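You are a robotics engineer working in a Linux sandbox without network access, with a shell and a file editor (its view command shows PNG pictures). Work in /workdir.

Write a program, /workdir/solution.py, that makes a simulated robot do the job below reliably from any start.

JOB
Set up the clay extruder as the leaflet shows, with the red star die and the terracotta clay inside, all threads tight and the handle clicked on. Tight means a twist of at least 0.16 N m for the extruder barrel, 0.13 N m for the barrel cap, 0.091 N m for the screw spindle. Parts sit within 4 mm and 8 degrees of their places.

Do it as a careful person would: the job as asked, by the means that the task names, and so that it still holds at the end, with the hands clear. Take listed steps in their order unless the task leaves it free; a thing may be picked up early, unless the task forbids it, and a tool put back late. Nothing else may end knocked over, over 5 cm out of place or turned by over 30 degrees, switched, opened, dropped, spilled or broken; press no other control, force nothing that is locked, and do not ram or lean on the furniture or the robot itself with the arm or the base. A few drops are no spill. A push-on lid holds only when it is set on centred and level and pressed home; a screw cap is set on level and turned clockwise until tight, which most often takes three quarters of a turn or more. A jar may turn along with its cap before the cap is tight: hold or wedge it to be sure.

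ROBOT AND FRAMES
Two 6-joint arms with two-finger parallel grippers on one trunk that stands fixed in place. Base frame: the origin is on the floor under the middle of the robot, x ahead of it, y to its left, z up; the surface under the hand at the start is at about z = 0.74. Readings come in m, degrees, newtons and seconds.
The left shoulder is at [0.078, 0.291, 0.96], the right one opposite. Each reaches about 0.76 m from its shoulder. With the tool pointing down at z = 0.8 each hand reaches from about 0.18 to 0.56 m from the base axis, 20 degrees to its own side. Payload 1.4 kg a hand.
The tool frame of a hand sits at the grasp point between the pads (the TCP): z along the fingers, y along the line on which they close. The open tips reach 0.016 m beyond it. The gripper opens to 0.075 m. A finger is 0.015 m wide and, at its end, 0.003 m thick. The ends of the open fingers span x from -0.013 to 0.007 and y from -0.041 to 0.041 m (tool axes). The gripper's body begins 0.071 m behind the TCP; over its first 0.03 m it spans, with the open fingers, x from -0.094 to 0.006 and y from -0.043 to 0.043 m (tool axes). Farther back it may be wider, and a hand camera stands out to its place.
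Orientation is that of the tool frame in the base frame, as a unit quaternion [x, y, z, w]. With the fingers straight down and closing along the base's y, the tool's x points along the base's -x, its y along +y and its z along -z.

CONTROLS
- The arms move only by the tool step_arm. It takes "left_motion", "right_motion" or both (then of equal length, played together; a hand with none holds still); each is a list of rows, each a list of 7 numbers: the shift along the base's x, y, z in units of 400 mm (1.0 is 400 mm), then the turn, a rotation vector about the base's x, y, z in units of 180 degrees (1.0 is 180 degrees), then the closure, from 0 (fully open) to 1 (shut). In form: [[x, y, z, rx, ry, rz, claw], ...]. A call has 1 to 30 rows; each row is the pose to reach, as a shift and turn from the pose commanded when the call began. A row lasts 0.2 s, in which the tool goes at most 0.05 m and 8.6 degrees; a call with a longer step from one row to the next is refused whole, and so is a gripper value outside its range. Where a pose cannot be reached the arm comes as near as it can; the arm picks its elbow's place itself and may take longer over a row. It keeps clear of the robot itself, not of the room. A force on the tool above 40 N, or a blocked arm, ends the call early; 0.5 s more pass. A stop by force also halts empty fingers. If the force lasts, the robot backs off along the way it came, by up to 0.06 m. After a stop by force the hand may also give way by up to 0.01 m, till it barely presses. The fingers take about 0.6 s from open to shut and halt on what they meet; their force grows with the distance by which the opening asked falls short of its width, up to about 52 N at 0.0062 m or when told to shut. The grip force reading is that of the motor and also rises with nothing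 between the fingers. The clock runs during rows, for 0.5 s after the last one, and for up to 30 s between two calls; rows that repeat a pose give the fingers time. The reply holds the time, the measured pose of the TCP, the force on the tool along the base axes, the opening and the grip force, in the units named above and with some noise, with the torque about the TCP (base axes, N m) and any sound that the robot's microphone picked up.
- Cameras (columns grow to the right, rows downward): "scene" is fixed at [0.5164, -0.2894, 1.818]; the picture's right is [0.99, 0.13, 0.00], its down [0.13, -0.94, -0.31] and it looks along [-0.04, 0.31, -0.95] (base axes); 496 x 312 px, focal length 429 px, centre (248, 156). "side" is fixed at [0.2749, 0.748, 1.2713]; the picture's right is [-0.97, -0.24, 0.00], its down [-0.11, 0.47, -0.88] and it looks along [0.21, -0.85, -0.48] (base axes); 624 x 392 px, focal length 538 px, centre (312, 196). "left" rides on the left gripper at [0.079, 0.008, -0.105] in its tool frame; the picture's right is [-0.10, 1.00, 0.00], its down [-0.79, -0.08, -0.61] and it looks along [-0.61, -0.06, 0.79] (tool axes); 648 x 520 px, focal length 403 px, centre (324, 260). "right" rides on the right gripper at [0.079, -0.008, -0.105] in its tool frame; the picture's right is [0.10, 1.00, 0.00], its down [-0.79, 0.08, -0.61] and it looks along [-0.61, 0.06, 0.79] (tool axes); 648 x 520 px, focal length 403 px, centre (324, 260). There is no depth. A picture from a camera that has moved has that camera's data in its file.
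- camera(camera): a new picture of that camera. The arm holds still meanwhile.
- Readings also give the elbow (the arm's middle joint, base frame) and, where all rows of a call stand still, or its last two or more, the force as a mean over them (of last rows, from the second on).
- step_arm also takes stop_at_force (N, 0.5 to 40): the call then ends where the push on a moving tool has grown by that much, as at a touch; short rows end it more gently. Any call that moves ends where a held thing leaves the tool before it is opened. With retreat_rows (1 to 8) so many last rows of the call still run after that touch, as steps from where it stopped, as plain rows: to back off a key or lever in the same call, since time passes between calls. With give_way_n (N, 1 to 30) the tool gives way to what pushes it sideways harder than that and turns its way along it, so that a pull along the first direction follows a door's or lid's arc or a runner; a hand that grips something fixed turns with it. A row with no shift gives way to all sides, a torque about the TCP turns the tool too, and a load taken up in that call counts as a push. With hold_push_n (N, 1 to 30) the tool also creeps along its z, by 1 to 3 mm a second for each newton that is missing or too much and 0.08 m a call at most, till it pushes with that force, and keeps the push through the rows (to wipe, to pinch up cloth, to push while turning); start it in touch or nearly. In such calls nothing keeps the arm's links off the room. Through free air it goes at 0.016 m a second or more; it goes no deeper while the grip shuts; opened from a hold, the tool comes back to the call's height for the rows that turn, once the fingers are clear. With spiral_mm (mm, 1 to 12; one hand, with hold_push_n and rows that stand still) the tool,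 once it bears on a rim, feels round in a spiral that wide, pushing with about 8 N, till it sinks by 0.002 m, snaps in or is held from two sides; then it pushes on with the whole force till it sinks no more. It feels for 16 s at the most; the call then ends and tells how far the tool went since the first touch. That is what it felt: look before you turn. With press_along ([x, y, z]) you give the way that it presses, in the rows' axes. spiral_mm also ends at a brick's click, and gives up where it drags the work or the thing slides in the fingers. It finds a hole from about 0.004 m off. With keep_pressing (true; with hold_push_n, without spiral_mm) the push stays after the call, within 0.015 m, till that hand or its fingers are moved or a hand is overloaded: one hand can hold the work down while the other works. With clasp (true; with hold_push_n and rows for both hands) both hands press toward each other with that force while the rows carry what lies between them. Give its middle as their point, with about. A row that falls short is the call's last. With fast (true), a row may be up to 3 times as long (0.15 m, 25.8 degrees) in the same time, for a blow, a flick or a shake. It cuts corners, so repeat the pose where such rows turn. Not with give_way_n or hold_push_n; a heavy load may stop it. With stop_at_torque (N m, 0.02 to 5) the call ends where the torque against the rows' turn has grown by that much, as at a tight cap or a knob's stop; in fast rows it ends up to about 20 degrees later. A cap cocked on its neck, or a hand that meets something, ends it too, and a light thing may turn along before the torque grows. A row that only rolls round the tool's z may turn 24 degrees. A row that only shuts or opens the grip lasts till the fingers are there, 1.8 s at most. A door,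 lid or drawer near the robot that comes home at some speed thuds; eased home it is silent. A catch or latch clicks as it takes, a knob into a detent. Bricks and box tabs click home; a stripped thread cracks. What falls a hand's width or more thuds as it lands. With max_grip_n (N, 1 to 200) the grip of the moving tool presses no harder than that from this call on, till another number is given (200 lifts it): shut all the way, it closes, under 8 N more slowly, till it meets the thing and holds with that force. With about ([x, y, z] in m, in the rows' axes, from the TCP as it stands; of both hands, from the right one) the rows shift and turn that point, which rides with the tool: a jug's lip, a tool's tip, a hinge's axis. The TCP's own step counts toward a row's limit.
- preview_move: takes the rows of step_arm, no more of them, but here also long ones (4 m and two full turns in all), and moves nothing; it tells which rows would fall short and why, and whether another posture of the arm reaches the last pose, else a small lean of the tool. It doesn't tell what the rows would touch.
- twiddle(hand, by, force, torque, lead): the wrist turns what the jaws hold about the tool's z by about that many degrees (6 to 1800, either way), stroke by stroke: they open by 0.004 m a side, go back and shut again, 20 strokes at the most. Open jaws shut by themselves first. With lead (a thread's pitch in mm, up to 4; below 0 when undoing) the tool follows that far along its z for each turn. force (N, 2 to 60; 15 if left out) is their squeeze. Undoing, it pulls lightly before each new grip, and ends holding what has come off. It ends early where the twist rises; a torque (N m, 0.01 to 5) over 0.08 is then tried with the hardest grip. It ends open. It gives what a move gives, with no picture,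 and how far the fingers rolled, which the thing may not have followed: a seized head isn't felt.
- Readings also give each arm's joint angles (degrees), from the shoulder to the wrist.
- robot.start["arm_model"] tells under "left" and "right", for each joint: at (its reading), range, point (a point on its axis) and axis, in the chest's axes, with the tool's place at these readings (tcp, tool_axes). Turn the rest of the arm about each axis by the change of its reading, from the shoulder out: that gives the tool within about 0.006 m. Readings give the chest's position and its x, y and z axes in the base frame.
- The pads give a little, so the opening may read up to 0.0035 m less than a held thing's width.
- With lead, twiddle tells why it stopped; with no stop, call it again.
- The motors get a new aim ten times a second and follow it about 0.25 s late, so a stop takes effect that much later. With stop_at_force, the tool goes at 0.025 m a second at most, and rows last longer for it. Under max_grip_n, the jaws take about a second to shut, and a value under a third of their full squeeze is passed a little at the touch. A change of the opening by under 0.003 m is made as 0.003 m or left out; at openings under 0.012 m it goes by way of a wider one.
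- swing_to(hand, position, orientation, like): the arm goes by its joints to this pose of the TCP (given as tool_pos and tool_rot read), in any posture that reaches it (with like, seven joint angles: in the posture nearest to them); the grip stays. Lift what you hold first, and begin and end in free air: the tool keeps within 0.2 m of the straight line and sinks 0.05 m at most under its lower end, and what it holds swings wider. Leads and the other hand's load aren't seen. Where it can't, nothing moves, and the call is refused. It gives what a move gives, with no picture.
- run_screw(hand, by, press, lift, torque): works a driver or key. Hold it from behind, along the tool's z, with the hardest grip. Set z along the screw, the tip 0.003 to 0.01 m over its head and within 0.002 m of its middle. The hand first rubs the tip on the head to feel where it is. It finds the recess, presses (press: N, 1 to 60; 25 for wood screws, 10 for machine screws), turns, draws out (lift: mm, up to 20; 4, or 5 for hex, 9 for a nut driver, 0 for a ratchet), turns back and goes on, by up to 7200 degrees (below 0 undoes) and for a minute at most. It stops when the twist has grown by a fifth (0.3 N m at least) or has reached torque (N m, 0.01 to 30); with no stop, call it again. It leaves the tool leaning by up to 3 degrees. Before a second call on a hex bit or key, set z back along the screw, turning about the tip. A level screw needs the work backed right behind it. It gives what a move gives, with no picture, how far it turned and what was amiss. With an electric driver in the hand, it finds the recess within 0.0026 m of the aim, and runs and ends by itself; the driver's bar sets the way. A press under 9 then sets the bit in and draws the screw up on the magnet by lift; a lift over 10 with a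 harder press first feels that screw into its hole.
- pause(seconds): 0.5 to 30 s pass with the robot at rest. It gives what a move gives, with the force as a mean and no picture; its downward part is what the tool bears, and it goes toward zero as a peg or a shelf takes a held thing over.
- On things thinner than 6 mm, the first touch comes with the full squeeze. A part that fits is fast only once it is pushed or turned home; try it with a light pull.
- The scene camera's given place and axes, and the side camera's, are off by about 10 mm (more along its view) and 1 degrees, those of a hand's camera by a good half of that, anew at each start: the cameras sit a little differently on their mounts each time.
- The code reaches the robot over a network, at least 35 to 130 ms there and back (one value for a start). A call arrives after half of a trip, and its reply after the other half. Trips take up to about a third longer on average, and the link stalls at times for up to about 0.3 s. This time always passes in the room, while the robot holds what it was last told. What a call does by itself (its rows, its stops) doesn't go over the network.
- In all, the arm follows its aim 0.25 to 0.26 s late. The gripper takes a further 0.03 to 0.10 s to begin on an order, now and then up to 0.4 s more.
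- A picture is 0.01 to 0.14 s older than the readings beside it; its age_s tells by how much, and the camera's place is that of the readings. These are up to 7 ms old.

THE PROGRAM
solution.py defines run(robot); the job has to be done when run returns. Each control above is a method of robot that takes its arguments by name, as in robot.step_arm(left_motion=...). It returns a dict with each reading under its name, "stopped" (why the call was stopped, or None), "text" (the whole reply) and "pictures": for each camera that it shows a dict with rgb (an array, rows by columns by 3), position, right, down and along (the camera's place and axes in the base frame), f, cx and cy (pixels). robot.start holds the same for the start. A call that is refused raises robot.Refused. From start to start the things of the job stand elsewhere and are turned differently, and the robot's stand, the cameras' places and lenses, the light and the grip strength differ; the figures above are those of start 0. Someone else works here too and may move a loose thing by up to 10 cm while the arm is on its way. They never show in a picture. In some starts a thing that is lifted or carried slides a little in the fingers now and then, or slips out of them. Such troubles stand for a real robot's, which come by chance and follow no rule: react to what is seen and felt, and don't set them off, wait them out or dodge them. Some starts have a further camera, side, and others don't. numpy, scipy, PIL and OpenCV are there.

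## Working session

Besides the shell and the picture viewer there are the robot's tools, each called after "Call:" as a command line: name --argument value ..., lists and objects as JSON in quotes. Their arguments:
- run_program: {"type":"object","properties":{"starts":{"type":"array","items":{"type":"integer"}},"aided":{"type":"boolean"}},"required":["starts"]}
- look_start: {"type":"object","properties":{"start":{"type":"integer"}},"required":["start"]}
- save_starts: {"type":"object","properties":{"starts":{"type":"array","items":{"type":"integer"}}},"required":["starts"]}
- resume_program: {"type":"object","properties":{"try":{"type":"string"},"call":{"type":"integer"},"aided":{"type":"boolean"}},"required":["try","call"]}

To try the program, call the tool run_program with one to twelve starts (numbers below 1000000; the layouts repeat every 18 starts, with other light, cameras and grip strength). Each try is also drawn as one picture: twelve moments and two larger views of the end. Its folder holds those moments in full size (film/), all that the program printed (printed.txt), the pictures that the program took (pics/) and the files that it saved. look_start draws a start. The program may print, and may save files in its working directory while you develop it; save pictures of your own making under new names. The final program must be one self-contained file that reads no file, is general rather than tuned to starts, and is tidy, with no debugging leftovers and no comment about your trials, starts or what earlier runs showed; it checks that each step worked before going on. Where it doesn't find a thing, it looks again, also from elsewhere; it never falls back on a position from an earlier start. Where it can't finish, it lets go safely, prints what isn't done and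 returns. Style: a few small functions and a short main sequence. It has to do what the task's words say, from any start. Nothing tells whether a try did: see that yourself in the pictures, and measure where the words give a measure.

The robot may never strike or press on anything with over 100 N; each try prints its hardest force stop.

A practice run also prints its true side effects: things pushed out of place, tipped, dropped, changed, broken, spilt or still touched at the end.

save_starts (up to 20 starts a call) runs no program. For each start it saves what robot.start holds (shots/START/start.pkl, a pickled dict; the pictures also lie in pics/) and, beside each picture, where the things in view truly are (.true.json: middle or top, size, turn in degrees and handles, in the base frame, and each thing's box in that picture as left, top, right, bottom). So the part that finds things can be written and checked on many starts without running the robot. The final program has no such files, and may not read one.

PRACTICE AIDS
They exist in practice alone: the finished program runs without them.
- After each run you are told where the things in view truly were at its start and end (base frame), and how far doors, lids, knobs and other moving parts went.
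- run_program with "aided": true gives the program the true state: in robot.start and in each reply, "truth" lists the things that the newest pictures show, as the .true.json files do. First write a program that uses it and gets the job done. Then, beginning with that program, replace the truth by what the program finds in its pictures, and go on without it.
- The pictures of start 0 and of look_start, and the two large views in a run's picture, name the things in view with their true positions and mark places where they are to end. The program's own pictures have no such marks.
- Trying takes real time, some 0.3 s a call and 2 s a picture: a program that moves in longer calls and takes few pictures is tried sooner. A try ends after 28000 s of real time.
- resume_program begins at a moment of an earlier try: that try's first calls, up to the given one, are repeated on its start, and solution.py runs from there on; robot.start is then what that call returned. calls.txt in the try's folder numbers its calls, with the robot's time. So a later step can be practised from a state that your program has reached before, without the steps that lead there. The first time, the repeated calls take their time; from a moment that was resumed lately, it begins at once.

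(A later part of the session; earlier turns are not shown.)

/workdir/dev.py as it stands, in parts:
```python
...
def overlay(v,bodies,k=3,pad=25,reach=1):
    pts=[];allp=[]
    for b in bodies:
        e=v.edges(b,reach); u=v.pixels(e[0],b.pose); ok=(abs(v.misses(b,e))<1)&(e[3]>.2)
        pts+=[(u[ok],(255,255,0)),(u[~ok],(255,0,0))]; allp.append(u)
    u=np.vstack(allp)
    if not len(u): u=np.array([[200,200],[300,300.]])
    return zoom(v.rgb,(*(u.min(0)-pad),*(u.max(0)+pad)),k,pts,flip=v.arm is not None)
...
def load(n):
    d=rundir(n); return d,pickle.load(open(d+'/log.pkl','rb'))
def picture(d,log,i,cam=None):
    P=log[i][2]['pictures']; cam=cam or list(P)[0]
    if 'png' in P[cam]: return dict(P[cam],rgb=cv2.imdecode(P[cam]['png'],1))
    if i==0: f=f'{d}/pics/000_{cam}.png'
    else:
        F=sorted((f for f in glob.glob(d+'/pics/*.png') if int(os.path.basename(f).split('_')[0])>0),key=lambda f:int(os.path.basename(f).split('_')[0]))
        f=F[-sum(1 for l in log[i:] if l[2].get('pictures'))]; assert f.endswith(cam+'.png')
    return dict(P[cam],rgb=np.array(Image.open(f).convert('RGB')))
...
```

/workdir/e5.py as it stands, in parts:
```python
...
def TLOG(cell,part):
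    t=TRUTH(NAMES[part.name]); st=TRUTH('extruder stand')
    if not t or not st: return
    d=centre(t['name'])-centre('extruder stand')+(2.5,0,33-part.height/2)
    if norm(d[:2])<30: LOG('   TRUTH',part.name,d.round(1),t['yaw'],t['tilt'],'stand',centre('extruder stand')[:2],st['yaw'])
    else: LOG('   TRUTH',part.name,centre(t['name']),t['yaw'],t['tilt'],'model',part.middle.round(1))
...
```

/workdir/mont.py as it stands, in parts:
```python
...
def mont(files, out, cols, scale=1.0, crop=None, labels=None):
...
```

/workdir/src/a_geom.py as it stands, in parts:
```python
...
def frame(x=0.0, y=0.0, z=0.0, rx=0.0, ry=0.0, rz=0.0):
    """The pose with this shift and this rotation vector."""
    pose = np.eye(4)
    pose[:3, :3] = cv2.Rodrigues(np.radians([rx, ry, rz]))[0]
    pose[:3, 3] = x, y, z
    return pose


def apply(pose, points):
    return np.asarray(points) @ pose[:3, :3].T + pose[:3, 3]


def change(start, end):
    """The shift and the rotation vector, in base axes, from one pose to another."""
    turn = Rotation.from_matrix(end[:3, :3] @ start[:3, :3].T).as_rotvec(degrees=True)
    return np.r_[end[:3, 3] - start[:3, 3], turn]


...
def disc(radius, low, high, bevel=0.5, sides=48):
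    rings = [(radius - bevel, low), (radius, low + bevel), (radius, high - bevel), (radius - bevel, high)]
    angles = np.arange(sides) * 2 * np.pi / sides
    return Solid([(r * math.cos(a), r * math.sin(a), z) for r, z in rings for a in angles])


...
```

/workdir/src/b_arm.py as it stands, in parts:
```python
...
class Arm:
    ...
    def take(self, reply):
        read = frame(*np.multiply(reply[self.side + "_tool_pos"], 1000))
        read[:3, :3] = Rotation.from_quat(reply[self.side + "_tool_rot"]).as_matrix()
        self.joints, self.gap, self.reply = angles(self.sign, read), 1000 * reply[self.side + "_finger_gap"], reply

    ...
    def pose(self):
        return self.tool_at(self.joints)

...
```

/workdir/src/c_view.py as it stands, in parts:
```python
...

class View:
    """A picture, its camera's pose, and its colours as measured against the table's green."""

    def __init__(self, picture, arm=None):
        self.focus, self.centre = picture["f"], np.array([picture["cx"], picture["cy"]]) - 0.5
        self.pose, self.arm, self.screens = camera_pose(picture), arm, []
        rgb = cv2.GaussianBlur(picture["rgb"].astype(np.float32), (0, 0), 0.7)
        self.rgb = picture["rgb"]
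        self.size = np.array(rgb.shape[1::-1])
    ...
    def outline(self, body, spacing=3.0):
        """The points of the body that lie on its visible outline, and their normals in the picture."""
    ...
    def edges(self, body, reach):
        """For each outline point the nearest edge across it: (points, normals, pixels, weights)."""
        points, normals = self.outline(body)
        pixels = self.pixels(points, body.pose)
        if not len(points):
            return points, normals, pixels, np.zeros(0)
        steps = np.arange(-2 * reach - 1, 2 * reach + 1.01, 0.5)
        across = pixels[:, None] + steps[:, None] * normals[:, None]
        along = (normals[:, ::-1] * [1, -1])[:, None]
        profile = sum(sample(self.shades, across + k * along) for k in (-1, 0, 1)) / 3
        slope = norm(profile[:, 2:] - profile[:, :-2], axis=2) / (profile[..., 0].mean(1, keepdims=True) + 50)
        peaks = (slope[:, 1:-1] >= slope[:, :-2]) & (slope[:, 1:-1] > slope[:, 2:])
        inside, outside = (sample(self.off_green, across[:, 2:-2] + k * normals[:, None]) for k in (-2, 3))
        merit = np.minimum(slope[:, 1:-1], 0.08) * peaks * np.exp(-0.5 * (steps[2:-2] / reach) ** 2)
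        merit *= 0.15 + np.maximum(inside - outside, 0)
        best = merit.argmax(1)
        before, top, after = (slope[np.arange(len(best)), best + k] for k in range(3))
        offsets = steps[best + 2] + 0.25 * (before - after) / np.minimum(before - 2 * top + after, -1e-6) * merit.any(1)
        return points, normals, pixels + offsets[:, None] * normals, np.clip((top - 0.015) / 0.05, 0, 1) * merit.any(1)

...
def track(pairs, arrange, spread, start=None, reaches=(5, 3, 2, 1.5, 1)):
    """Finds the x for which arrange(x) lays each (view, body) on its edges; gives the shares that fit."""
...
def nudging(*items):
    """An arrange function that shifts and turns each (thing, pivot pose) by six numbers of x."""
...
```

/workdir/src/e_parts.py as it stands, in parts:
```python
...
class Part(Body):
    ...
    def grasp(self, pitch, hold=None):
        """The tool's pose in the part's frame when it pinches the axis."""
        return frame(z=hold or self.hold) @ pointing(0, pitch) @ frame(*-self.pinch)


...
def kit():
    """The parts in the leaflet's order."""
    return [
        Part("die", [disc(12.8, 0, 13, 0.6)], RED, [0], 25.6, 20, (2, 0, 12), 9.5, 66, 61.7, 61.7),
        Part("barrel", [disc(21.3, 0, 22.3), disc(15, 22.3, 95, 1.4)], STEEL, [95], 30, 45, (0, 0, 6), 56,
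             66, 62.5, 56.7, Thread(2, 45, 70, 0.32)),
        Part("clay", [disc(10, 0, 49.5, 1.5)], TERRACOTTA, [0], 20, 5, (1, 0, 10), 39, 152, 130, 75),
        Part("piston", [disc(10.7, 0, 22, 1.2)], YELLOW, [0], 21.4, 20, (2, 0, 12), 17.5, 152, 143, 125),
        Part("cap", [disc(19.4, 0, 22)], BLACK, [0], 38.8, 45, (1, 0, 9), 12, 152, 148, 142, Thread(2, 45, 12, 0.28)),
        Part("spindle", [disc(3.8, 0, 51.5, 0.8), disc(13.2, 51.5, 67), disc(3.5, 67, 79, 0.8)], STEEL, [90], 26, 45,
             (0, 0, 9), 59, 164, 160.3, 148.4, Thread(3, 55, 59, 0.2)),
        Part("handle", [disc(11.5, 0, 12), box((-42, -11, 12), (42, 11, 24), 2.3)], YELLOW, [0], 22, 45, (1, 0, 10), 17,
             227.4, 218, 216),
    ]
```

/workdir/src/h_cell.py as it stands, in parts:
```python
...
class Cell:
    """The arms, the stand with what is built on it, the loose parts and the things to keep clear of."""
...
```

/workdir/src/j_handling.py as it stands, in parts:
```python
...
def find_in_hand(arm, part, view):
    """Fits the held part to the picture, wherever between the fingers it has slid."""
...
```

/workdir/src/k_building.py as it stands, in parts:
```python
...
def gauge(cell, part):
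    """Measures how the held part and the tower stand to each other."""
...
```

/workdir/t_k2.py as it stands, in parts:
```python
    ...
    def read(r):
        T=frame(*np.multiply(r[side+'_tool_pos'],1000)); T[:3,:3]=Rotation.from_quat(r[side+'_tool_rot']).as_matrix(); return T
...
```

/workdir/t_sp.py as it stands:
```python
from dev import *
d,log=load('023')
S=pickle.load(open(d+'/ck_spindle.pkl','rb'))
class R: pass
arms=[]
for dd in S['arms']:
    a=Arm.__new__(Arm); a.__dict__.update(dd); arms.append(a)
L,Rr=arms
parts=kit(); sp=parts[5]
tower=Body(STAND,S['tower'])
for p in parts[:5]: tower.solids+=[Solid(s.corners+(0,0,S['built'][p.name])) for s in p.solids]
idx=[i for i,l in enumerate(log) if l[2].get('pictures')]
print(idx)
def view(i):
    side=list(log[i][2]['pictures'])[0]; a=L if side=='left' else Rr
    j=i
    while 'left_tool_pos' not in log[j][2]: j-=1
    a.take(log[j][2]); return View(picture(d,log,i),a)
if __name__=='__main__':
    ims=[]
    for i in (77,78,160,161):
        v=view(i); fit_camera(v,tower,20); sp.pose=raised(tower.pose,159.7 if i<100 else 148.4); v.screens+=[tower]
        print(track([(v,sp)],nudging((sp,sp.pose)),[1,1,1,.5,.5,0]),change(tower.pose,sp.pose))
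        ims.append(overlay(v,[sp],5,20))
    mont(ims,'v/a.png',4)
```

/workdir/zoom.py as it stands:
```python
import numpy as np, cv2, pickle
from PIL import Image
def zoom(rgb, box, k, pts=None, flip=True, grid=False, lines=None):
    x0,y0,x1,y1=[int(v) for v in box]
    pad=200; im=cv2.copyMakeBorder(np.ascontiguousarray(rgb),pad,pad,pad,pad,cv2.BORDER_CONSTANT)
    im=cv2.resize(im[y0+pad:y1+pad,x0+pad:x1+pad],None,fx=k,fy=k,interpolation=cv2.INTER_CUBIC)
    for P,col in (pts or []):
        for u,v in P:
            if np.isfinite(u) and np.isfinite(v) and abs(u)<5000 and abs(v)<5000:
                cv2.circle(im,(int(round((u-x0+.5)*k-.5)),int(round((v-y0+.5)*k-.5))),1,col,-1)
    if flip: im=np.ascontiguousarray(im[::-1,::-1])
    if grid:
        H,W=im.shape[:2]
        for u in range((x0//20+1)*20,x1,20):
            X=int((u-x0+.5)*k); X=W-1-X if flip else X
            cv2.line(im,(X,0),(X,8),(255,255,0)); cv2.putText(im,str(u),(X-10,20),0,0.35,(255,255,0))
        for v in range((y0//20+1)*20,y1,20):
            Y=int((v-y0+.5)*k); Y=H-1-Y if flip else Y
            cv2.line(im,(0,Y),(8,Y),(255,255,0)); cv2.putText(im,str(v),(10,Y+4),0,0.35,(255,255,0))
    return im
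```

View /workdir/v/a.png

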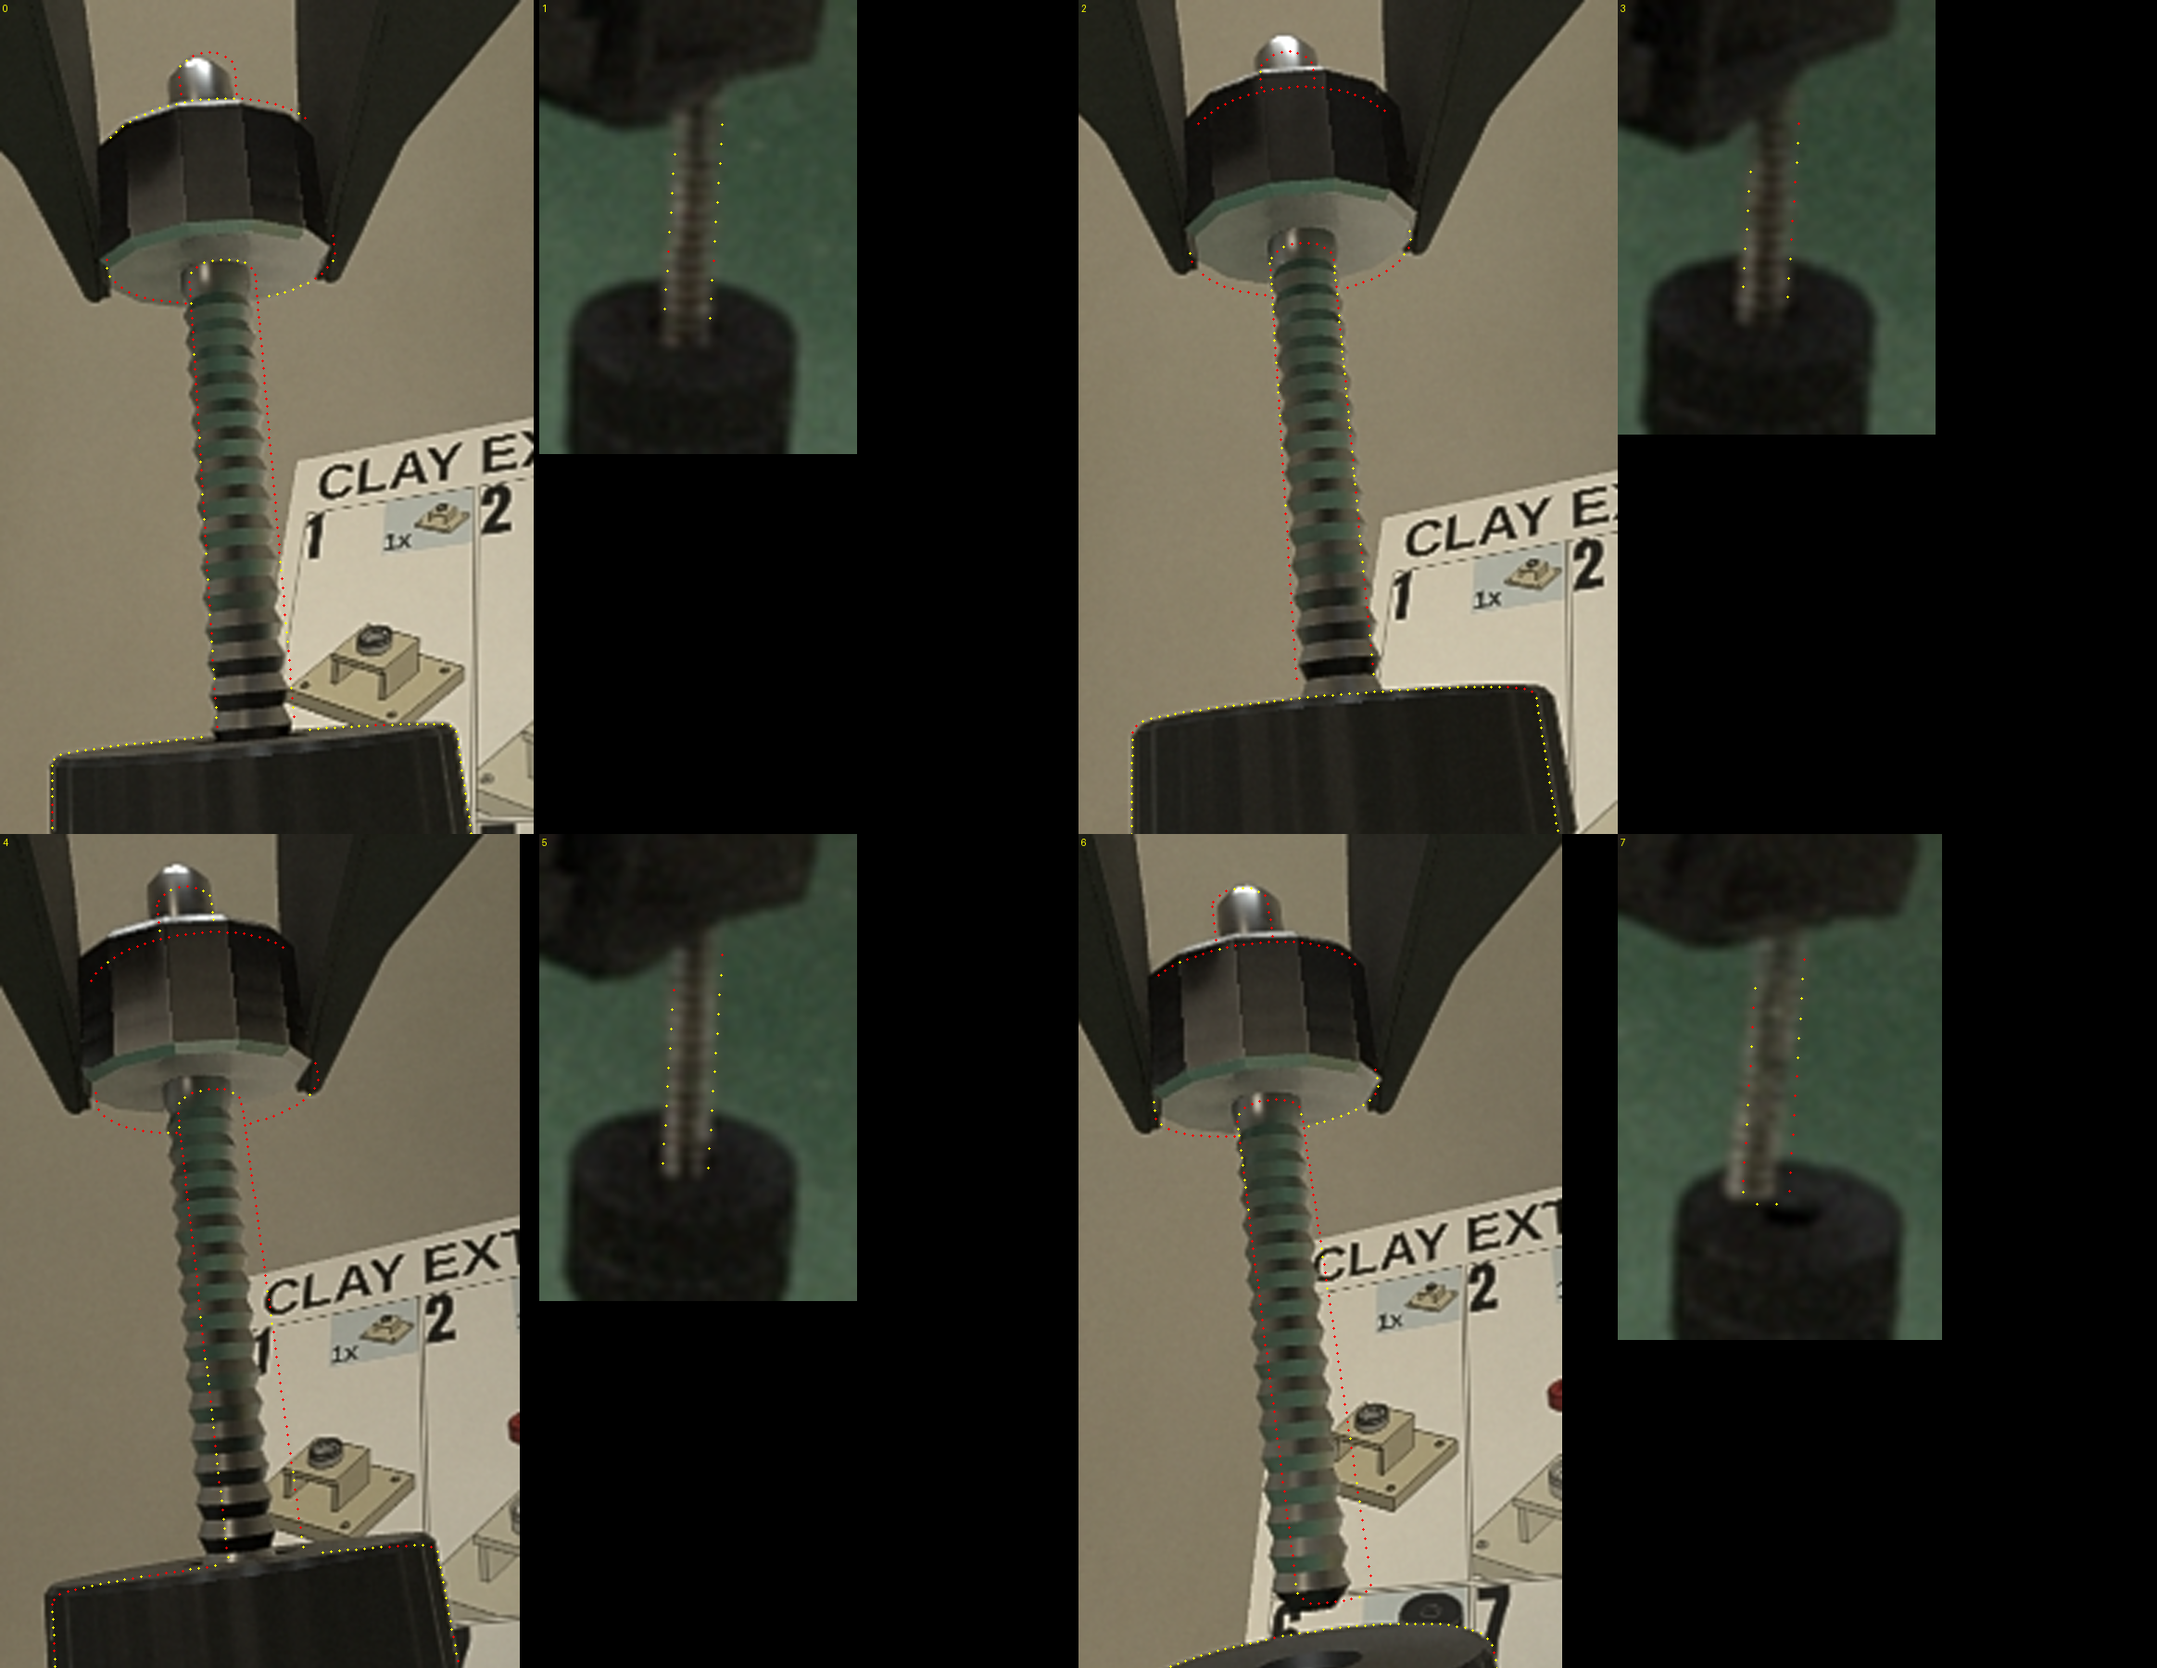

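```bash
cd /workdir && cat > t_sp3.py <<'E'
from t_sp import *
ims=[]
for i,pitch,true in ((28,75,(1,0,5.7)),(10,120,(0,0,9))):
    v=view(i); hand=sp.grasp(pitch)
    sp.held=inv(hand); find_in_hand(L,sp,v); ims.append(overlay(v,[sp],4,30))
    sp.held=frame(*np.subtract(true,(0,0,9)))@inv(hand); sp.pose=L.pose@sp.held; ims.append(overlay(v,[sp],4,30))
    sp.held=inv(hand); sp.pose=L.pose@sp.held; pivot=L.pose@frame(*sp.pinch)
    print(track([(v,sp)],nudging((sp,pivot)),[2.5,.7,.1,1,5,1],reaches=(8,5,3,2,1.5,1)),apply(inv(L.pose)@sp.pose,(0,0,59)),change(inv(hand),inv(L.pose)@sp.pose)); ims.append(overlay(v,[sp],4,30))
mont(ims,'v/a.png',6,.75)
E
python3 t_sp3.py
```

```text
[0, 3, 10, 17, 19, 28, 31, 32, 34, 35, 45, 46, 48, 49, 59, 60, 62, 63, 73, 74, 77, 78, 98, 99, 122, 123, 142, 143, 160, 161, 164, 173, 176, 177, 179, 180, 190, 191, 203, 204]
[0] in hand 0.66 8 [-0.5 -0.  -1.7  0.  -0.5 -0. ] gap 25.7
[np.float64(0.6324324324324324)] [-2.37  0.04  9.01] [-2.69 -0.38  1.13  0.11 -1.13 -0.39]
[0] in hand 0.79 8 [-0.3 -1.1  7.4 -0.3 -2.4 -0.7] gap 25.3
[np.float64(0.6585365853658537)] [ 2.14 -0.12  9.03] [ 1.84  0.06 -0.49  0.09  0.59  0.15]
```

View /workdir/v/a.png

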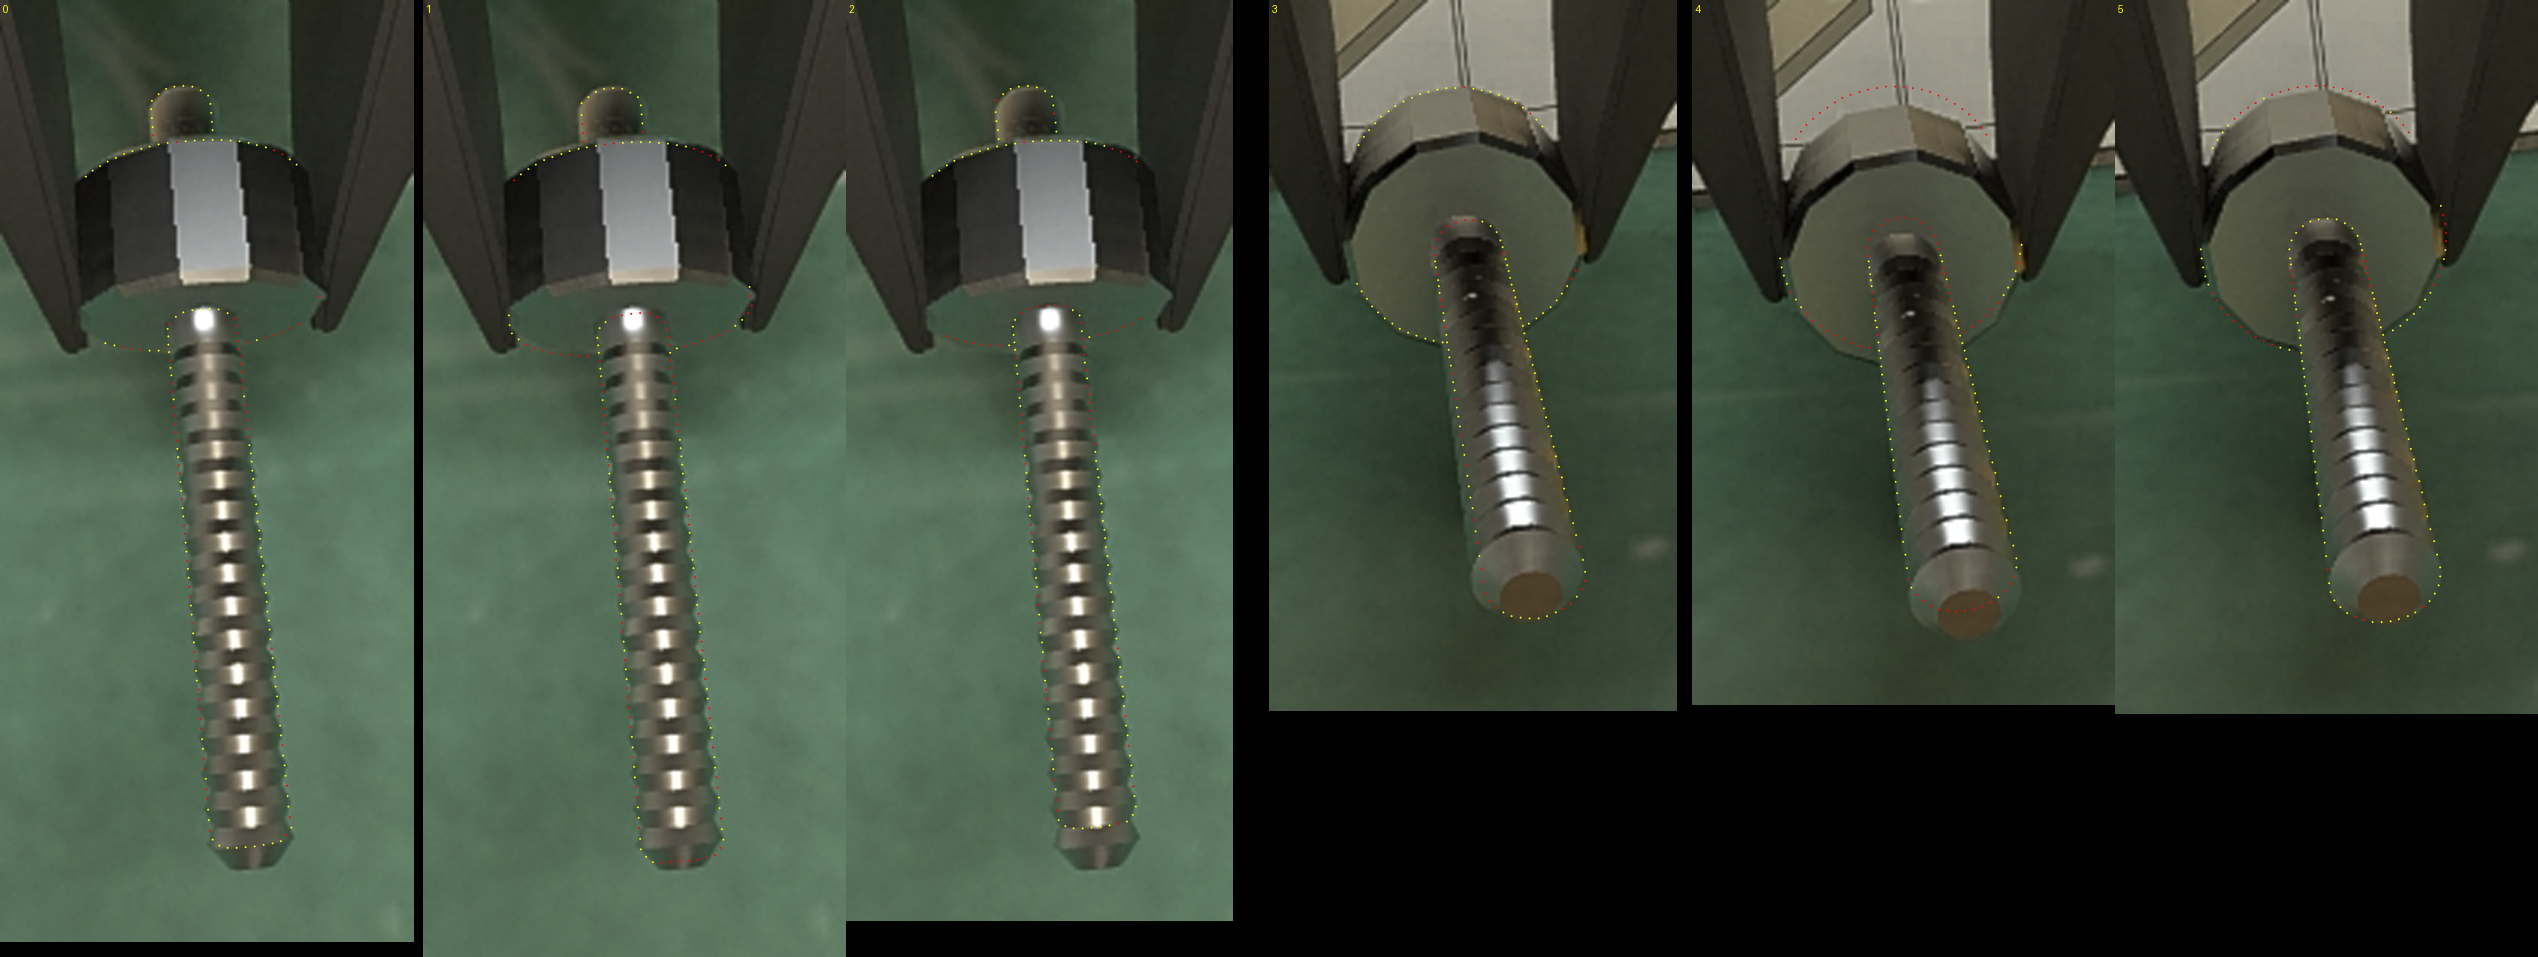

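```bash
cd /workdir && cp -r src bak/src_1530 && for r in 019_start8 022_start8; do echo == $r; grep -E "PICK|in hand|gauge|measure|TRUTH|CHECK" runs/$r/lines.txt | grep -v -E "barrel[0-9]|cap[0-9]" | cut -c1-170 | head -60; ls runs/$r | grep ck_ | grep -v -E "[0-9].pkl" | tr '\n' ' '; done
```

```text
== 019_start8
[45]  TRUTH die [560. 282. 780.] -120.0 2 model [564.6  278.64 779.54]
[49] gauge [1.   0.86 1.   0.88] held change [-0.4 -0.2  0.4  0.1 -0.4 -0. ] tower [ 1.3 -0.3  0.6 -0.1] rel [-3.1 -1.  83.6  0.1  0.2 -0.1]
[49]    TRUTH die [-2.5 -1.  85.5] -34.0 1 stand [462. 300.] -90.0
[52] gauge [1.   0.87 0.95 0.88] held change [ 0.3 -0.1  0.4  0.  -0.2  0. ] tower [-0.1 -0.  -0.5  0.1] rel [-0.7 -0.2 75.7 -0.4 -0.1 -0.1]
[52]    TRUTH die [-0.5  0.  77.5] -35.0 1 stand [462. 300.] -90.0
[58] gauge [1.   0.86 0.33 0.88] held change [-0.1  0.3 -0.  -0.1 -0.9  0.1] tower [ 0.   0.4 -1.  -0. ] rel [-0.6 -0.1 61.4 -0.4 -0.4 -0.4]
[58]    TRUTH die [-1.5  0.  63.5] -35.0 0 stand [463. 300.] -90.0
[62] measure [1.   0.89 0.95 0.87] tower [ 0.8 -0.5  2.3 -0. ] part [-0.7 -0.  60.1 -0.1 -0.2  0. ]
[62]    TRUTH die [-1.5  0.  61.5] -35.0 0 stand [463. 300.] -90.0
[71]  TRUTH barrel [284. 316. 802.] -104.0 94 model [278.94 313.49 798.53]
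[75] gauge [0.89 0.98 0.91 0.85] held change [-0.2  0.3  0.9  0.  -1.7 -0. ] tower [-2.5  2.1  1.5 -0.2] rel [-1.8  0.4 78.6 -0.2 -1.3 35.3]
[75]    TRUTH barrel [-1.5  0.  80.5] -146.0 1 stand [463. 300.] -90.0
[78] gauge [0.86 0.97 0.96 0.85] held change [-0.4  0.4  0.1 -0.1  0.1  0. ] tower [ 0.3 -0.6 -0.3  0.4] rel [ 0.7  0.1 74.4 -0.1 -0.  34.8]
[78]    TRUTH barrel [ 0.5  1.  75.5] -147.0 0 stand [463. 300.] -90.0
[84] gauge [0.88 0.83 0.94 0.85] held change [-0.5 -0.6  0.2  0.1  0.4 -0.2] tower [-0.3 -0.3  0.3  0. ] rel [-0.4 -0.1 61.5  1.   0.6 35.4]
[84]    TRUTH barrel [-0.5  0.  63.5] -146.0 0 stand [463. 300.] -90.0
[88] measure [0.9  0.91 0.95 0.83] tower [ 0.4 -0.9  0.6 -0.1] part [-0.5  0.1 61.3  0.5  0.2 -0. ]
[88]    TRUTH barrel [-0.5  0.  62.5] 143.0 0 stand [463. 300.] -90.0
[95] CHECKPOINT barreltight 95
[144] measure [0.91 1.   0.99 0.82] tower [ 0.8 -0.4 -0.9  0. ] part [-0.1 -0.2 58.6  0.3  0.1 -0. ]
[144]    TRUTH barrel [-0.5  0.  60.5] 93.0 0 stand [463. 300.] -90.0
[178] measure [0.92 0.95 0.95 0.85] tower [ 0.3 -0.6 -0.3 -0.1] part [-0.3 -0.1 56.1  0.5  0.2  0. ]
[178]    TRUTH barrel [-0.5  0.  57.5] 7.0 0 stand [463. 300.] -90.0
[184] CHECKPOINT barreltight 184
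[212] CHECKPOINT barreltight 212
[223] measure [0.84 0.   0.91 0.8 ] tower [ 0.5  2.2 -0.6 -0.8] part [-0.1 -0.3 55.2  0.  -0.1 -0. ]
[223]    TRUTH barrel [ 0.5  0.  56.5] -147.0 0 stand [463. 301.] -91.0
[223] CHECKPOINT barrel 223
[235]  TRUTH clay [344. 470. 805.] 75.0 1 model [339.87 474.9  805.33]
[239] gauge [0.97 0.84 1.   0.85] held change [-0.6 -0.   0.7 -0.1  2.3  0. ] tower [ 1.  -0.5  1.1 -0. ] rel [  0.5   2.7 167.    1.7  -1.4  -1. ]
[239]    TRUTH clay [  2.5   2.  169.2] 0.0 3 stand [463. 301.] -91.0
[242] gauge [0.92 0.82 1.   0.89] held change [ 0.  -0.1  0.7 -0.1  0.8  0.1] tower [ 0.5  1.4  0.2 -0. ] rel [  2.9  -0.4 157.    0.4  -0.3  -0.1]
[242]    TRUTH clay [  3.5  -1.  159.2] 1.0 1 stand [463. 301.] -91.0
[253] gauge [0.95 0.79 1.   0.88] held change [ 0.1 -0.  -0.3  0.1 -0.3 -0.1] tower [-0.9 -0.4 -0.7 -0. ] rel [  2.6   0.1 148.7  -0.5  -0.4   0.2]
[253]    TRUTH clay [  2.5   0.  151.2] 1.0 0 stand [463. 301.] -91.0
[256]    TRUTH clay [ 1.5 -1.  75.2] 0.0 0 stand [463. 301.] -91.0
[256] CHECKPOINT clay 256
[271]  TRUTH piston [478. 460. 798.] -166.0 1 model [479.26 462.17 796.98]
[275] gauge [0.97 0.84 1.   0.94] held change [ 0.3  0.1  0.1  0.2 -0.3 -0.1] tower [-0.2 -1.3  0.4  0.1] rel [ -3.9   5.5 164.    1.5  -1.9   0.1]
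[275]    TRUTH piston [ -2.5   5.  166. ] -92.0 1 stand [463. 301.] -91.0
[278] gauge [0.97 0.85 1.   0.94] held change [-0.5  0.5 -0.5  0.  -0.2  0. ] tower [ 0.1 -0.6 -0.2 -0.3] rel [ -2.    2.7 156.4   0.6  -1.1  -0.1]
[278]    TRUTH piston [ -1.5   2.  158. ] -92.0 0 stand [463. 301.] -91.0
[286] gauge [1.   0.82 0.4  0.94] held change [-0.  -0.2  1.3  0.1 -0.6 -0.1] tower [ 0.3 -0.2 -1.3  0.1] rel [ -0.7   0.2 140.    2.   -0.2   1.6]
[286]    TRUTH piston [  0.5   0.  142. ] -91.0 2 stand [463. 301.] -91.0
[289]    TRUTH piston [  0.5  -1.  125. ] -95.0 0 stand [463. 301.] -91.0
[289] CHECKPOINT piston 289
ck_barrel.pkl ck_barreltight.pkl ck_clay.pkl ck_piston.pkl == 022_start8
[2] PICK cap left 0.99 25 0 t 591.0
[11] in hand 1.0 1 [-0.7 -0.2  0.5  0.3 -1.2 -0.1] gap 37.9
[11]    TRUTH cap [448.  73. 791.] 119.0 0 model [449.9  66.1 792.9]
[11] CHECKPOINT cap_held 11
[15] gauge [0.97 0.83 0.87 0.85] held [ 0.3  0.1 -0.1  0.1  0.1 -0.1] tower [-0.5  2.3  1.  -0.2] rel [ -0.1  -0.8 172.5   0.4   0.2  35.5]
[15]    TRUTH cap [  0.5  -1.  173. ] -175.0 1 stand [463. 301.] -91.0
[18] gauge [0.96 0.82 0.8  0.83] held [ 0.1  0.1  0.2  0.  -0.1  0. ] tower [-0.2  0.2  0.2  0.2] rel [ -0.4   0.  157.6  -0.2  -0.1  34.9]
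[18]    TRUTH cap [ -0.5   0.  159. ] -176.0 0 stand [463. 301.] -91.0
[25] gauge [0.98 0.8  0.9  0.84] held [-0.4 -0.   0.   0.3 -0.6 -0.2] tower [ 0.6 -0.7  0.5 -0. ] rel [ -0.1  -0.2 147.3  -0.6  -0.1  35. ]
[25]    TRUTH cap [  0.5   0.  148. ] -176.0 0 stand [463. 301.] -91.0
[29] measure [0.94 0.87 1.   0.84] tower [ 0.4 -1.2  0.   0.2] part [ -0.2   0.2 146.7  -0.2  -0.2  -0. ]
[29]    TRUTH cap [  0.5   0.  148. ] 114.0 0 stand [463. 301.] -91.0
[46] measure [0.89 0.99 0.97 0.84] tower [-1.   0.3  1.2 -0.3] part [ -0.1   0.1 144.   -0.8  -0.6  -0. ]
[46]    TRUTH cap [  0.5   0.  145. ] 74.0 0 stand [463. 301.] -91.0
[61] measure [0.98 0.96 0.97 0.86] tower [ 0.4 -0.6 -0.2 -0. ] part [ -0.1  -0.1 142.   -0.2  -0.3  -0. ]
[61]    TRUTH cap [  0.5   0.  143. ] 34.0 0 stand [463. 301.] -91.0
[75] measure [1.   1.   1.   0.84] tower [-0.5  1.2  0.3 -0.1] part [  0.1   0.2 141.4   0.   -0.2  -0. ]
[75]    TRUTH cap [  0.5   0.  142. ] -175.0 0 stand [463. 301.] -91.0
[75] CHECKPOINT cap 75
[75] PICK spindle left 0.78 120 0 t 780.2
[84] in hand 0.75 8 [ 0.6 -0.8  1.3 -0.3 -0.8 -0.3] gap 25.8
[84]    TRUTH spindle [582. 168. 787.] 16.0 92 model [588.7 163.8 788.6]
[91]    TRUTH spindle [381. 128. 754.] 90.0 90 model [383.6 122.7 753.6]
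[91] PICK spindle left 0.95 75 0 t 824.3
ck_cap.pkl ck_cap_held.pkl 
```

```bash
cd /workdir && python3 - <<'E'
import re
p='src/c_view.py'; s=open(p).read()
s=s.replace('''        """For each outline point the nearest edge across it: (points, normals, pixels, weights)."""
        points, normals = self.outline(body)
''','''        """For points of the outline the nearest edge across it: (points, normals, pixels, weights).

        Long straight stretches are thinned out, lest they outweigh the ends.
        """
        points, normals = self.outline(body)
        alike = (normals @ normals.T > 0.99).sum(1)
        kept = np.diff(np.floor(np.cumsum(np.minimum(THIN / alike, 1))), prepend=0) > 0
        points, normals = points[kept], normals[kept]
''')
s=s.replace("class View:","THIN = 10\n\n\nclass View:",1)
open(p,'w').write(s)
E
cat > t_sp4.py <<'E'
import dev
from t_sp import *
exec(open('e5.py').read().split('def TLOG')[0])
S0=pickle.load(open(d+'/ck_spindle_held.pkl','rb'))
class Rob:
    def camera(s,camera): return dict(pictures={camera:picture(d,log,s.i[camera])})
def at(i):
    j=i
    while 'left_tool_pos' not in log[j][2]: j-=1
    return log[j][2]
def trial(solids,thin,off):
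    dev.THIN=thin; dev.LOUD=False; dev.TLOG=lambda *a:0; dev.REL=lambda *a:0
    cell=Cell.__new__(Cell); cell.left,cell.right=L,Rr; L.robot=Rr.robot=rob=Rob(); cell.tower=tower; tower.pose=S0['tower']; cell.top=164
    sp.solids=solids; sp.held=frame(*off)@inv(sp.grasp(75))
    v=view(28); find_in_hand(L,sp,v); out=[apply(sp.held,(0,0,59))[[0,2]].round(1)]
    for il,t in ((31,(-6.5,-8,170.5,4)),(34,(-.5,-3,161.5,5)),(45,(.5,0,160.5,0)),(48,(-1.5,0,159.5,1)),(59,(.5,0,160.5,0)),(62,(-.5,-1,160.5,0)),(73,(-.5,0,160.5,0))):
        rob.i=dict(left=il,right=il+1); L.take(at(il)); Rr.take(at(il))
        gauge(cell,sp); p=L.pose@sp.held; mid=apply(p,(0,0,39.5))-tower.pose[:3,3]-(0,0,39.5)
        out.append((mid-t[:3]).round(1))
    print(thin,off,*out)
old=sp.solids
new=[disc(3.8,0,51.5,1.8),disc(13.2,51.5,67,1),disc(4,67,79,1.8)]
for sol in (old,new):
  for thin in (1000,10,5):
    for off in ((0,0,0),(2,0,-3),(-2,0,2)): trial(sol,thin,off)
E
python3 t_sp4.py
```

```text
[0, 3, 10, 17, 19, 28, 31, 32, 34, 35, 45, 46, 48, 49, 59, 60, 62, 63, 73, 74, 77, 78, 98, 99, 122, 123, 142, 143, 160, 161, 164, 173, 176, 177, 179, 180, 190, 191, 203, 204]
1000 (0, 0, 0) [-0.4  6.8] [0.1 0.8 1.2] [-0.5  1.6  1.1] [1.1 1.5 0.3] [2.1 1.  1.5] [-1.9 -1.6  0.5] [0.1 1.5 0.7] [0.5 3.3 0.9]
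1000 (2, 0, -3) [-0.3  6.8] [0.1 0.8 1.2] [-0.3  1.7  1.5] [1.1 1.6 0.4] [2.2 1.  1.5] [-1.8 -1.6  0.5] [0.1 1.5 0.7] [0.5 3.3 0.9]
1000 (-2, 0, 2) [-4.5 11.4] [1.9 2.4 4. ] [-0.3  2.4  3.9] [-0.2  1.8  2.4] [0.9 1.4 3.8] [-1.4 -1.2  1.1] [0.2 1.6 0.9] [0.4 3.3 1. ]
10 (0, 0, 0) [-0.4  6.8] [0.2 0.8 1.2] [-0.5  1.5  1.2] [1.1 1.5 0.4] [1.8 0.7 1.4] [-2.1 -1.8  0.3] [1.1 1.7 0.5] [0.8 3.  0.6]
10 (2, 0, -3) [-0.3  6.8] [0.1 0.8 1.2] [-0.5  1.5  1.2] [1.1 1.5 0.3] [1.8 0.7 1.4] [-2.1 -1.8  0.3] [1.1 1.7 0.5] [0.8 3.1 0.6]
10 (-2, 0, 2) [-0.4  6.9] [0.2 0.8 1.2] [-0.5  1.5  1.2] [1.1 1.5 0.4] [1.8 0.7 1.4] [-2.1 -1.8  0.3] [1.1 1.7 0.5] [0.8 3.  0.6]
5 (0, 0, 0) [-0.5  7. ] [0.2 0.8 1.2] [0.3 1.7 0.8] [0.3 1.2 0.4] [0.9 0.5 2.3] [-1.9 -1.8  0.3] [-0.3  1.2  0.5] [0.4 2.9 0.6]
5 (2, 0, -3) [-0.3  6.7] [0.2 0.7 1.2] [0.  1.6 0.8] [1.  1.5 0.4] [1.3 0.6 1.6] [-1.9 -1.7  0.3] [-0.3  1.1  0.4] [0.3 2.8 0.6]
5 (-2, 0, 2) [-0.4  6.8] [0.2 0.8 1.2] [-0.6  1.4  1.1] [0.2 1.1 0.4] [1.2 0.5 1.6] [-1.9 -1.7  0.3] [-0.2  1.2  0.5] [0.4 2.8 0.6]
1000 (0, 0, 0) [-2.2  8.4] [0.  0.7 1.2] [-0.6  1.5  1. ] [ 0.2  0.9 -0.2] [1.3 0.5 0.9] [-2.9 -2.3 -0.2] [ 0.3  1.2 -0.1] [-0.1  2.6 -0.2]
1000 (2, 0, -3) [-4.3 10.8] [1.3 1.9 3.9] [-0.7  2.1  3.9] [-0.   1.9  2.8] [0.4 1.4 4.8] [-0.8 -0.8  2.1] [0.7 1.5 0.3] [ 0.   2.7 -0. ]
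1000 (-2, 0, 2) [-2.2  8.5] [0.  0.7 1.2] [1.2 2.6 2.6] [0.5 1.4 0.8] [0.5 1.1 3.6] [-1.1 -1.1  1.7] [0.2 1.6 1.2] [0.5 3.  0.7]
10 (0, 0, 0) [-0.1  6. ] [-0.   0.5  1. ] [-0.6  1.   0.2] [-0.1  0.7 -0.4] [1.  0.2 0.8] [-3.5 -2.8 -0.7] [-0.1  1.  -0.4] [-0.3  2.4 -0.4]
10 (2, 0, -3) [1.9 3.7] [-0.4  0.3  0.7] [-0.7  0.9  0.1] [-0.1  0.7 -0.4] [1.  0.2 1.5] [-3.5 -2.7 -0.7] [-0.1  0.9 -0.4] [-0.3  2.4 -0.5]
10 (-2, 0, 2) [-0.2  6.2] [0.  0.6 1.1] [-0.5  1.   0.3] [-0.   0.7 -0.4] [0.9 0.2 0.8] [-3.5 -2.8 -0.7] [-0.1  0.9 -0.4] [-0.3  2.4 -0.4]
5 (0, 0, 0) [0.1 5.8] [-0.2  0.4  0.8] [-0.5  1.   0.2] [-0.1  0.6 -0.3] [ 0.7 -0.1  0.7] [-3.  -2.3 -0.8] [-0.2  0.8 -0.4] [-0.3  2.3 -0.5]
5 (2, 0, -3) [1.9 3.7] [-0.8  0.1  0.2] [-0.6  1.1 -0.2] [-0.2  0.4 -0.5] [ 0.7 -0.   1.3] [-2.9 -2.2 -0.8] [-0.2  0.8 -0.4] [-0.4  2.2 -0.5]
5 (-2, 0, 2) [-0.1  6. ] [-0.4  0.4  0.8] [-0.6  1.   0.1] [-0.1  0.6 -0.3] [0.7 0.  1.4] [-2.8 -2.2 -0.8] [-0.2  0.8 -0.5] [-0.3  2.3 -0.5]
```

```bash
cd /workdir && sed -i 's/^THIN = 10$/THIN = 8/' src/c_view.py && sed -i 's/\[disc(3.8, 0, 51.5, 0.8), disc(13.2, 51.5, 67), disc(3.5, 67, 79, 0.8)\]/[disc(3.8, 0, 51.5, 1.8), disc(13.2, 51.5, 67, 1), disc(4, 67, 79, 1.8)]/' src/e_parts.py && cat two.sh t_s6.py; for f in t_s4.py t_s5.py t_s9.py; do echo "== $f"; cat $f; done; ls v/*.pkl | head -3
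```

```text
#!/bin/bash
# two.sh script : runs on the 18 layouts in two processes
python3 $1 0 1 2 3 4 5 6 7 8 > /tmp/o1 2>&1 &  python3 $1 9 10 11 12 13 14 15 16 17 > /tmp/o2 2>&1; wait; cat /tmp/o1 /tmp/o2
import dev,time
from dev import *
dev.LOUD=False
exec(open('e5.py').read().split('def TLOG')[0])
def survey_of(n):
    global TRUTH
    S=pickle.load(open(f'v/survey{n}.pkl','rb')); cell=Cell(Fake(start(0))); TRUTH=S['truth'].get
    for a in (cell.left,cell.right): a.__dict__.update(S['arms'][a.side])
    cell.tower.pose=S['stand']; views=[View(p,getattr(cell,s)) for s,p in S['pics']]
    return cell,views,S['stand']@inv(S['true_stand']),S
if __name__=='__main__':
  for n in map(int,sys.argv[1:]):
    cell,views,F,S=survey_of(n); known=[cell.tower]; out=[]; t0=time.time()
    for v in views: v.screens=v.screens+[cell.tower]
    for p in sorted(cell.parts,key=lambda p:-len(p.points)):
        dev.LINES.clear(); p.pose=find_part(views,p,known); tp=F@true_pose(p); ms=eval(dev.LINES[-1].split(p.name)[1])
        if p.pose is None: out.append(f'{p.name[:3]} NONE {ms[:2]} true {tp[:2,3].round()}'); continue
        known.append(p); e=p.middle-apply(tp,(0,0,p.height/2))
        k=0 if not p.round else 2; ang=math.degrees(math.acos(min(1,abs(p.pose[:3,k]@tp[:3,k]) if k==0 else p.pose[:3,k]@tp[:3,k])))
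        out.append(f"{p.name[:3]} {ms[0][0]}/{ms[1][0] if len(ms)>1 else 0} {norm(e):.0f}"+(f" a{ang:.0f}" if ang>1 else '')+('!!!' if norm(e)>14 or ang>20 else ''))
    print(n,' | '.join(out),round(time.time()-t0),'s',flush=True)
== t_s4.py
from dev import *
OUT=pickle.load(open('sights.pkl','rb'))
def fit(o,side,S,sp):
    sg=1 if side=='left' else -1; use=np.nonzero(sp)[0]
    def full(y): x=np.zeros(len(sp)); x[use]=y; return x
    def misses(y,S=S):
        x=full(y); M=frame(*x[30:36])@o['mount'][side]
        return np.concatenate([change(o['stand'],links(sg,q+t*(BACKLASH+x[24:30])+x[:6],x[6:24].reshape(6,3))[-1]@M@s)/np.repeat([.4,.12],3) for q,t,s in S])
    y=solve(misses,np.zeros(len(use)),sp[use],100,2); r=misses(y)
    J=np.array([(misses(y+d*1e-3)-r)*1e3 for d in np.diag(sp[use])]).T
    A=J.T@J+np.eye(len(use)); ev=r@r+((y/sp[use])**2).sum()+np.linalg.slogdet(A)[1]
    loo=[]
    for k in range(len(S)):
        Jk=J[6*k:6*k+6]; H=Jk@inv(A)@Jk.T; loo.append(np.linalg.solve(np.eye(6)-H,r[6*k:6*k+6])*np.repeat([.4,.12],3))
    return full(y),ev,np.array(loo)
P=dict(mix=np.r_[[.6]*3,[2.5]*3,10,4,4,[2]*15,[.08]*6,[.7]*3,[.3]*3],mix0=np.r_[[.6]*3,[2.5]*3,10,4,4,[2]*15,[0]*6,[.7]*3,[.3]*3])
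BACKLASH=BACKLASH*0
for name,sp in P.items():
    E=0;Lo=[];X=[]
    for n,o in list(OUT.items()):
        for side,S in o['sights'].items():
            if len(S)<6: continue
            x,ev,loo=fit(o,side,S,sp); E+=ev; Lo.append(loo); X.append(x)
    Lo=np.vstack(Lo); X=np.array(X); print(name,round(E),'loo rms',np.sqrt((Lo**2).mean(0)),'med',np.median(abs(Lo),0))
    if name=='mix':
        for k in (0,1): print(' mean',X[k::2].mean(0)[np.nonzero(sp)],'\n sd',X[k::2].std(0)[np.nonzero(sp)])
== t_s5.py
"""cache calibrated survey views of the setup runs"""
import dev,time
from dev import *
dev.LOUD=False
OUT=pickle.load(open('sights.pkl','rb'))
for n in map(int,sys.argv[1:]):
    d,log=load(OUT[n]['dir']); t0=time.time(); dev.LINES.clear()
    st=dict(log[0][2],pictures={c:picture(d,log,0,c) for c in ('left','right')}); cell=Cell(Fake(st)); L,R=cell.left,cell.right; A=dict(left=L,right=R)
    for a in (L,R): fit_mount(View(st['pictures'][a.side],a))
    P={s:[picture(d,log,i) for i,l in enumerate(log) if l[0]=='camera' and l[1]['camera']==s] for s in A}
    V=dict(left=[View(p,L) for p in P['left'][:4]],right=[View(p,R) for p in P['right'][:2]])
    dev.views_round=lambda arm,t:(View(p,arm) for p in P[arm.side][len(V[arm.side]):])
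    stand=Body(STAND,find_stand(V['left']),CREAM)
    try: calibrate(L,stand,V['left'],[40,40,8]); calibrate(R,stand,V['right'],[.01]*3)
    except Setback as e: print(e)
    print(n,round(time.time()-t0),'s',' '.join(l.split()[-1] for l in dev.LINES if 'stand view' in l),[l.split()[3:5] for l in dev.LINES if 'calibrated' in l],change(OUT[n]['stand'],stand.pose)[[0,1,5]],flush=True)
    for a in (L,R): a.robot=None; a.reply=None
    pickle.dump(dict(arms=A and {s:a.__dict__ for s,a in A.items()},pics=[(s,p) for s in A for p in P[s][:len(V[s])]],stand=stand.pose,true_stand=OUT[n]['stand'],truth=OUT[n]['truth']),open(f'v/survey{n}.pkl','wb'))
== t_s9.py
from t_s6 import *
for n in map(int,sys.argv[1:]):
    cell,views,F,S=survey_of(n); known=[cell.tower]
    for p in cell.parts:
        if p.name in ('barrel','handle','cap','clay'): p.pose=F@true_pose(p); known.append(p)
    for v in views: v.screens=v.screens+[cell.tower]
    p=cell.parts[5]; dev.LINES.clear(); find_part(views,p,known); t=apply(F@true_pose(p),(0,0,39))
    R=[(l.split()[3:5],np.array(l.split('[')[2].strip(']').split(),float)) for l in dev.LINES if 'confirm' in l]
    print(n,'T',' '.join('/'.join(r) for r,m in R if norm(m-t)<20),' F',' '.join('/'.join(r)+str(m[:2].astype(int)) for r,m in sorted(R,key=lambda x:-float(x[0][0]))[:7] if norm(m-t)>=20)[:110],len(R))
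v/survey0.pkl
v/survey1.pkl
v/survey10.pkl
```

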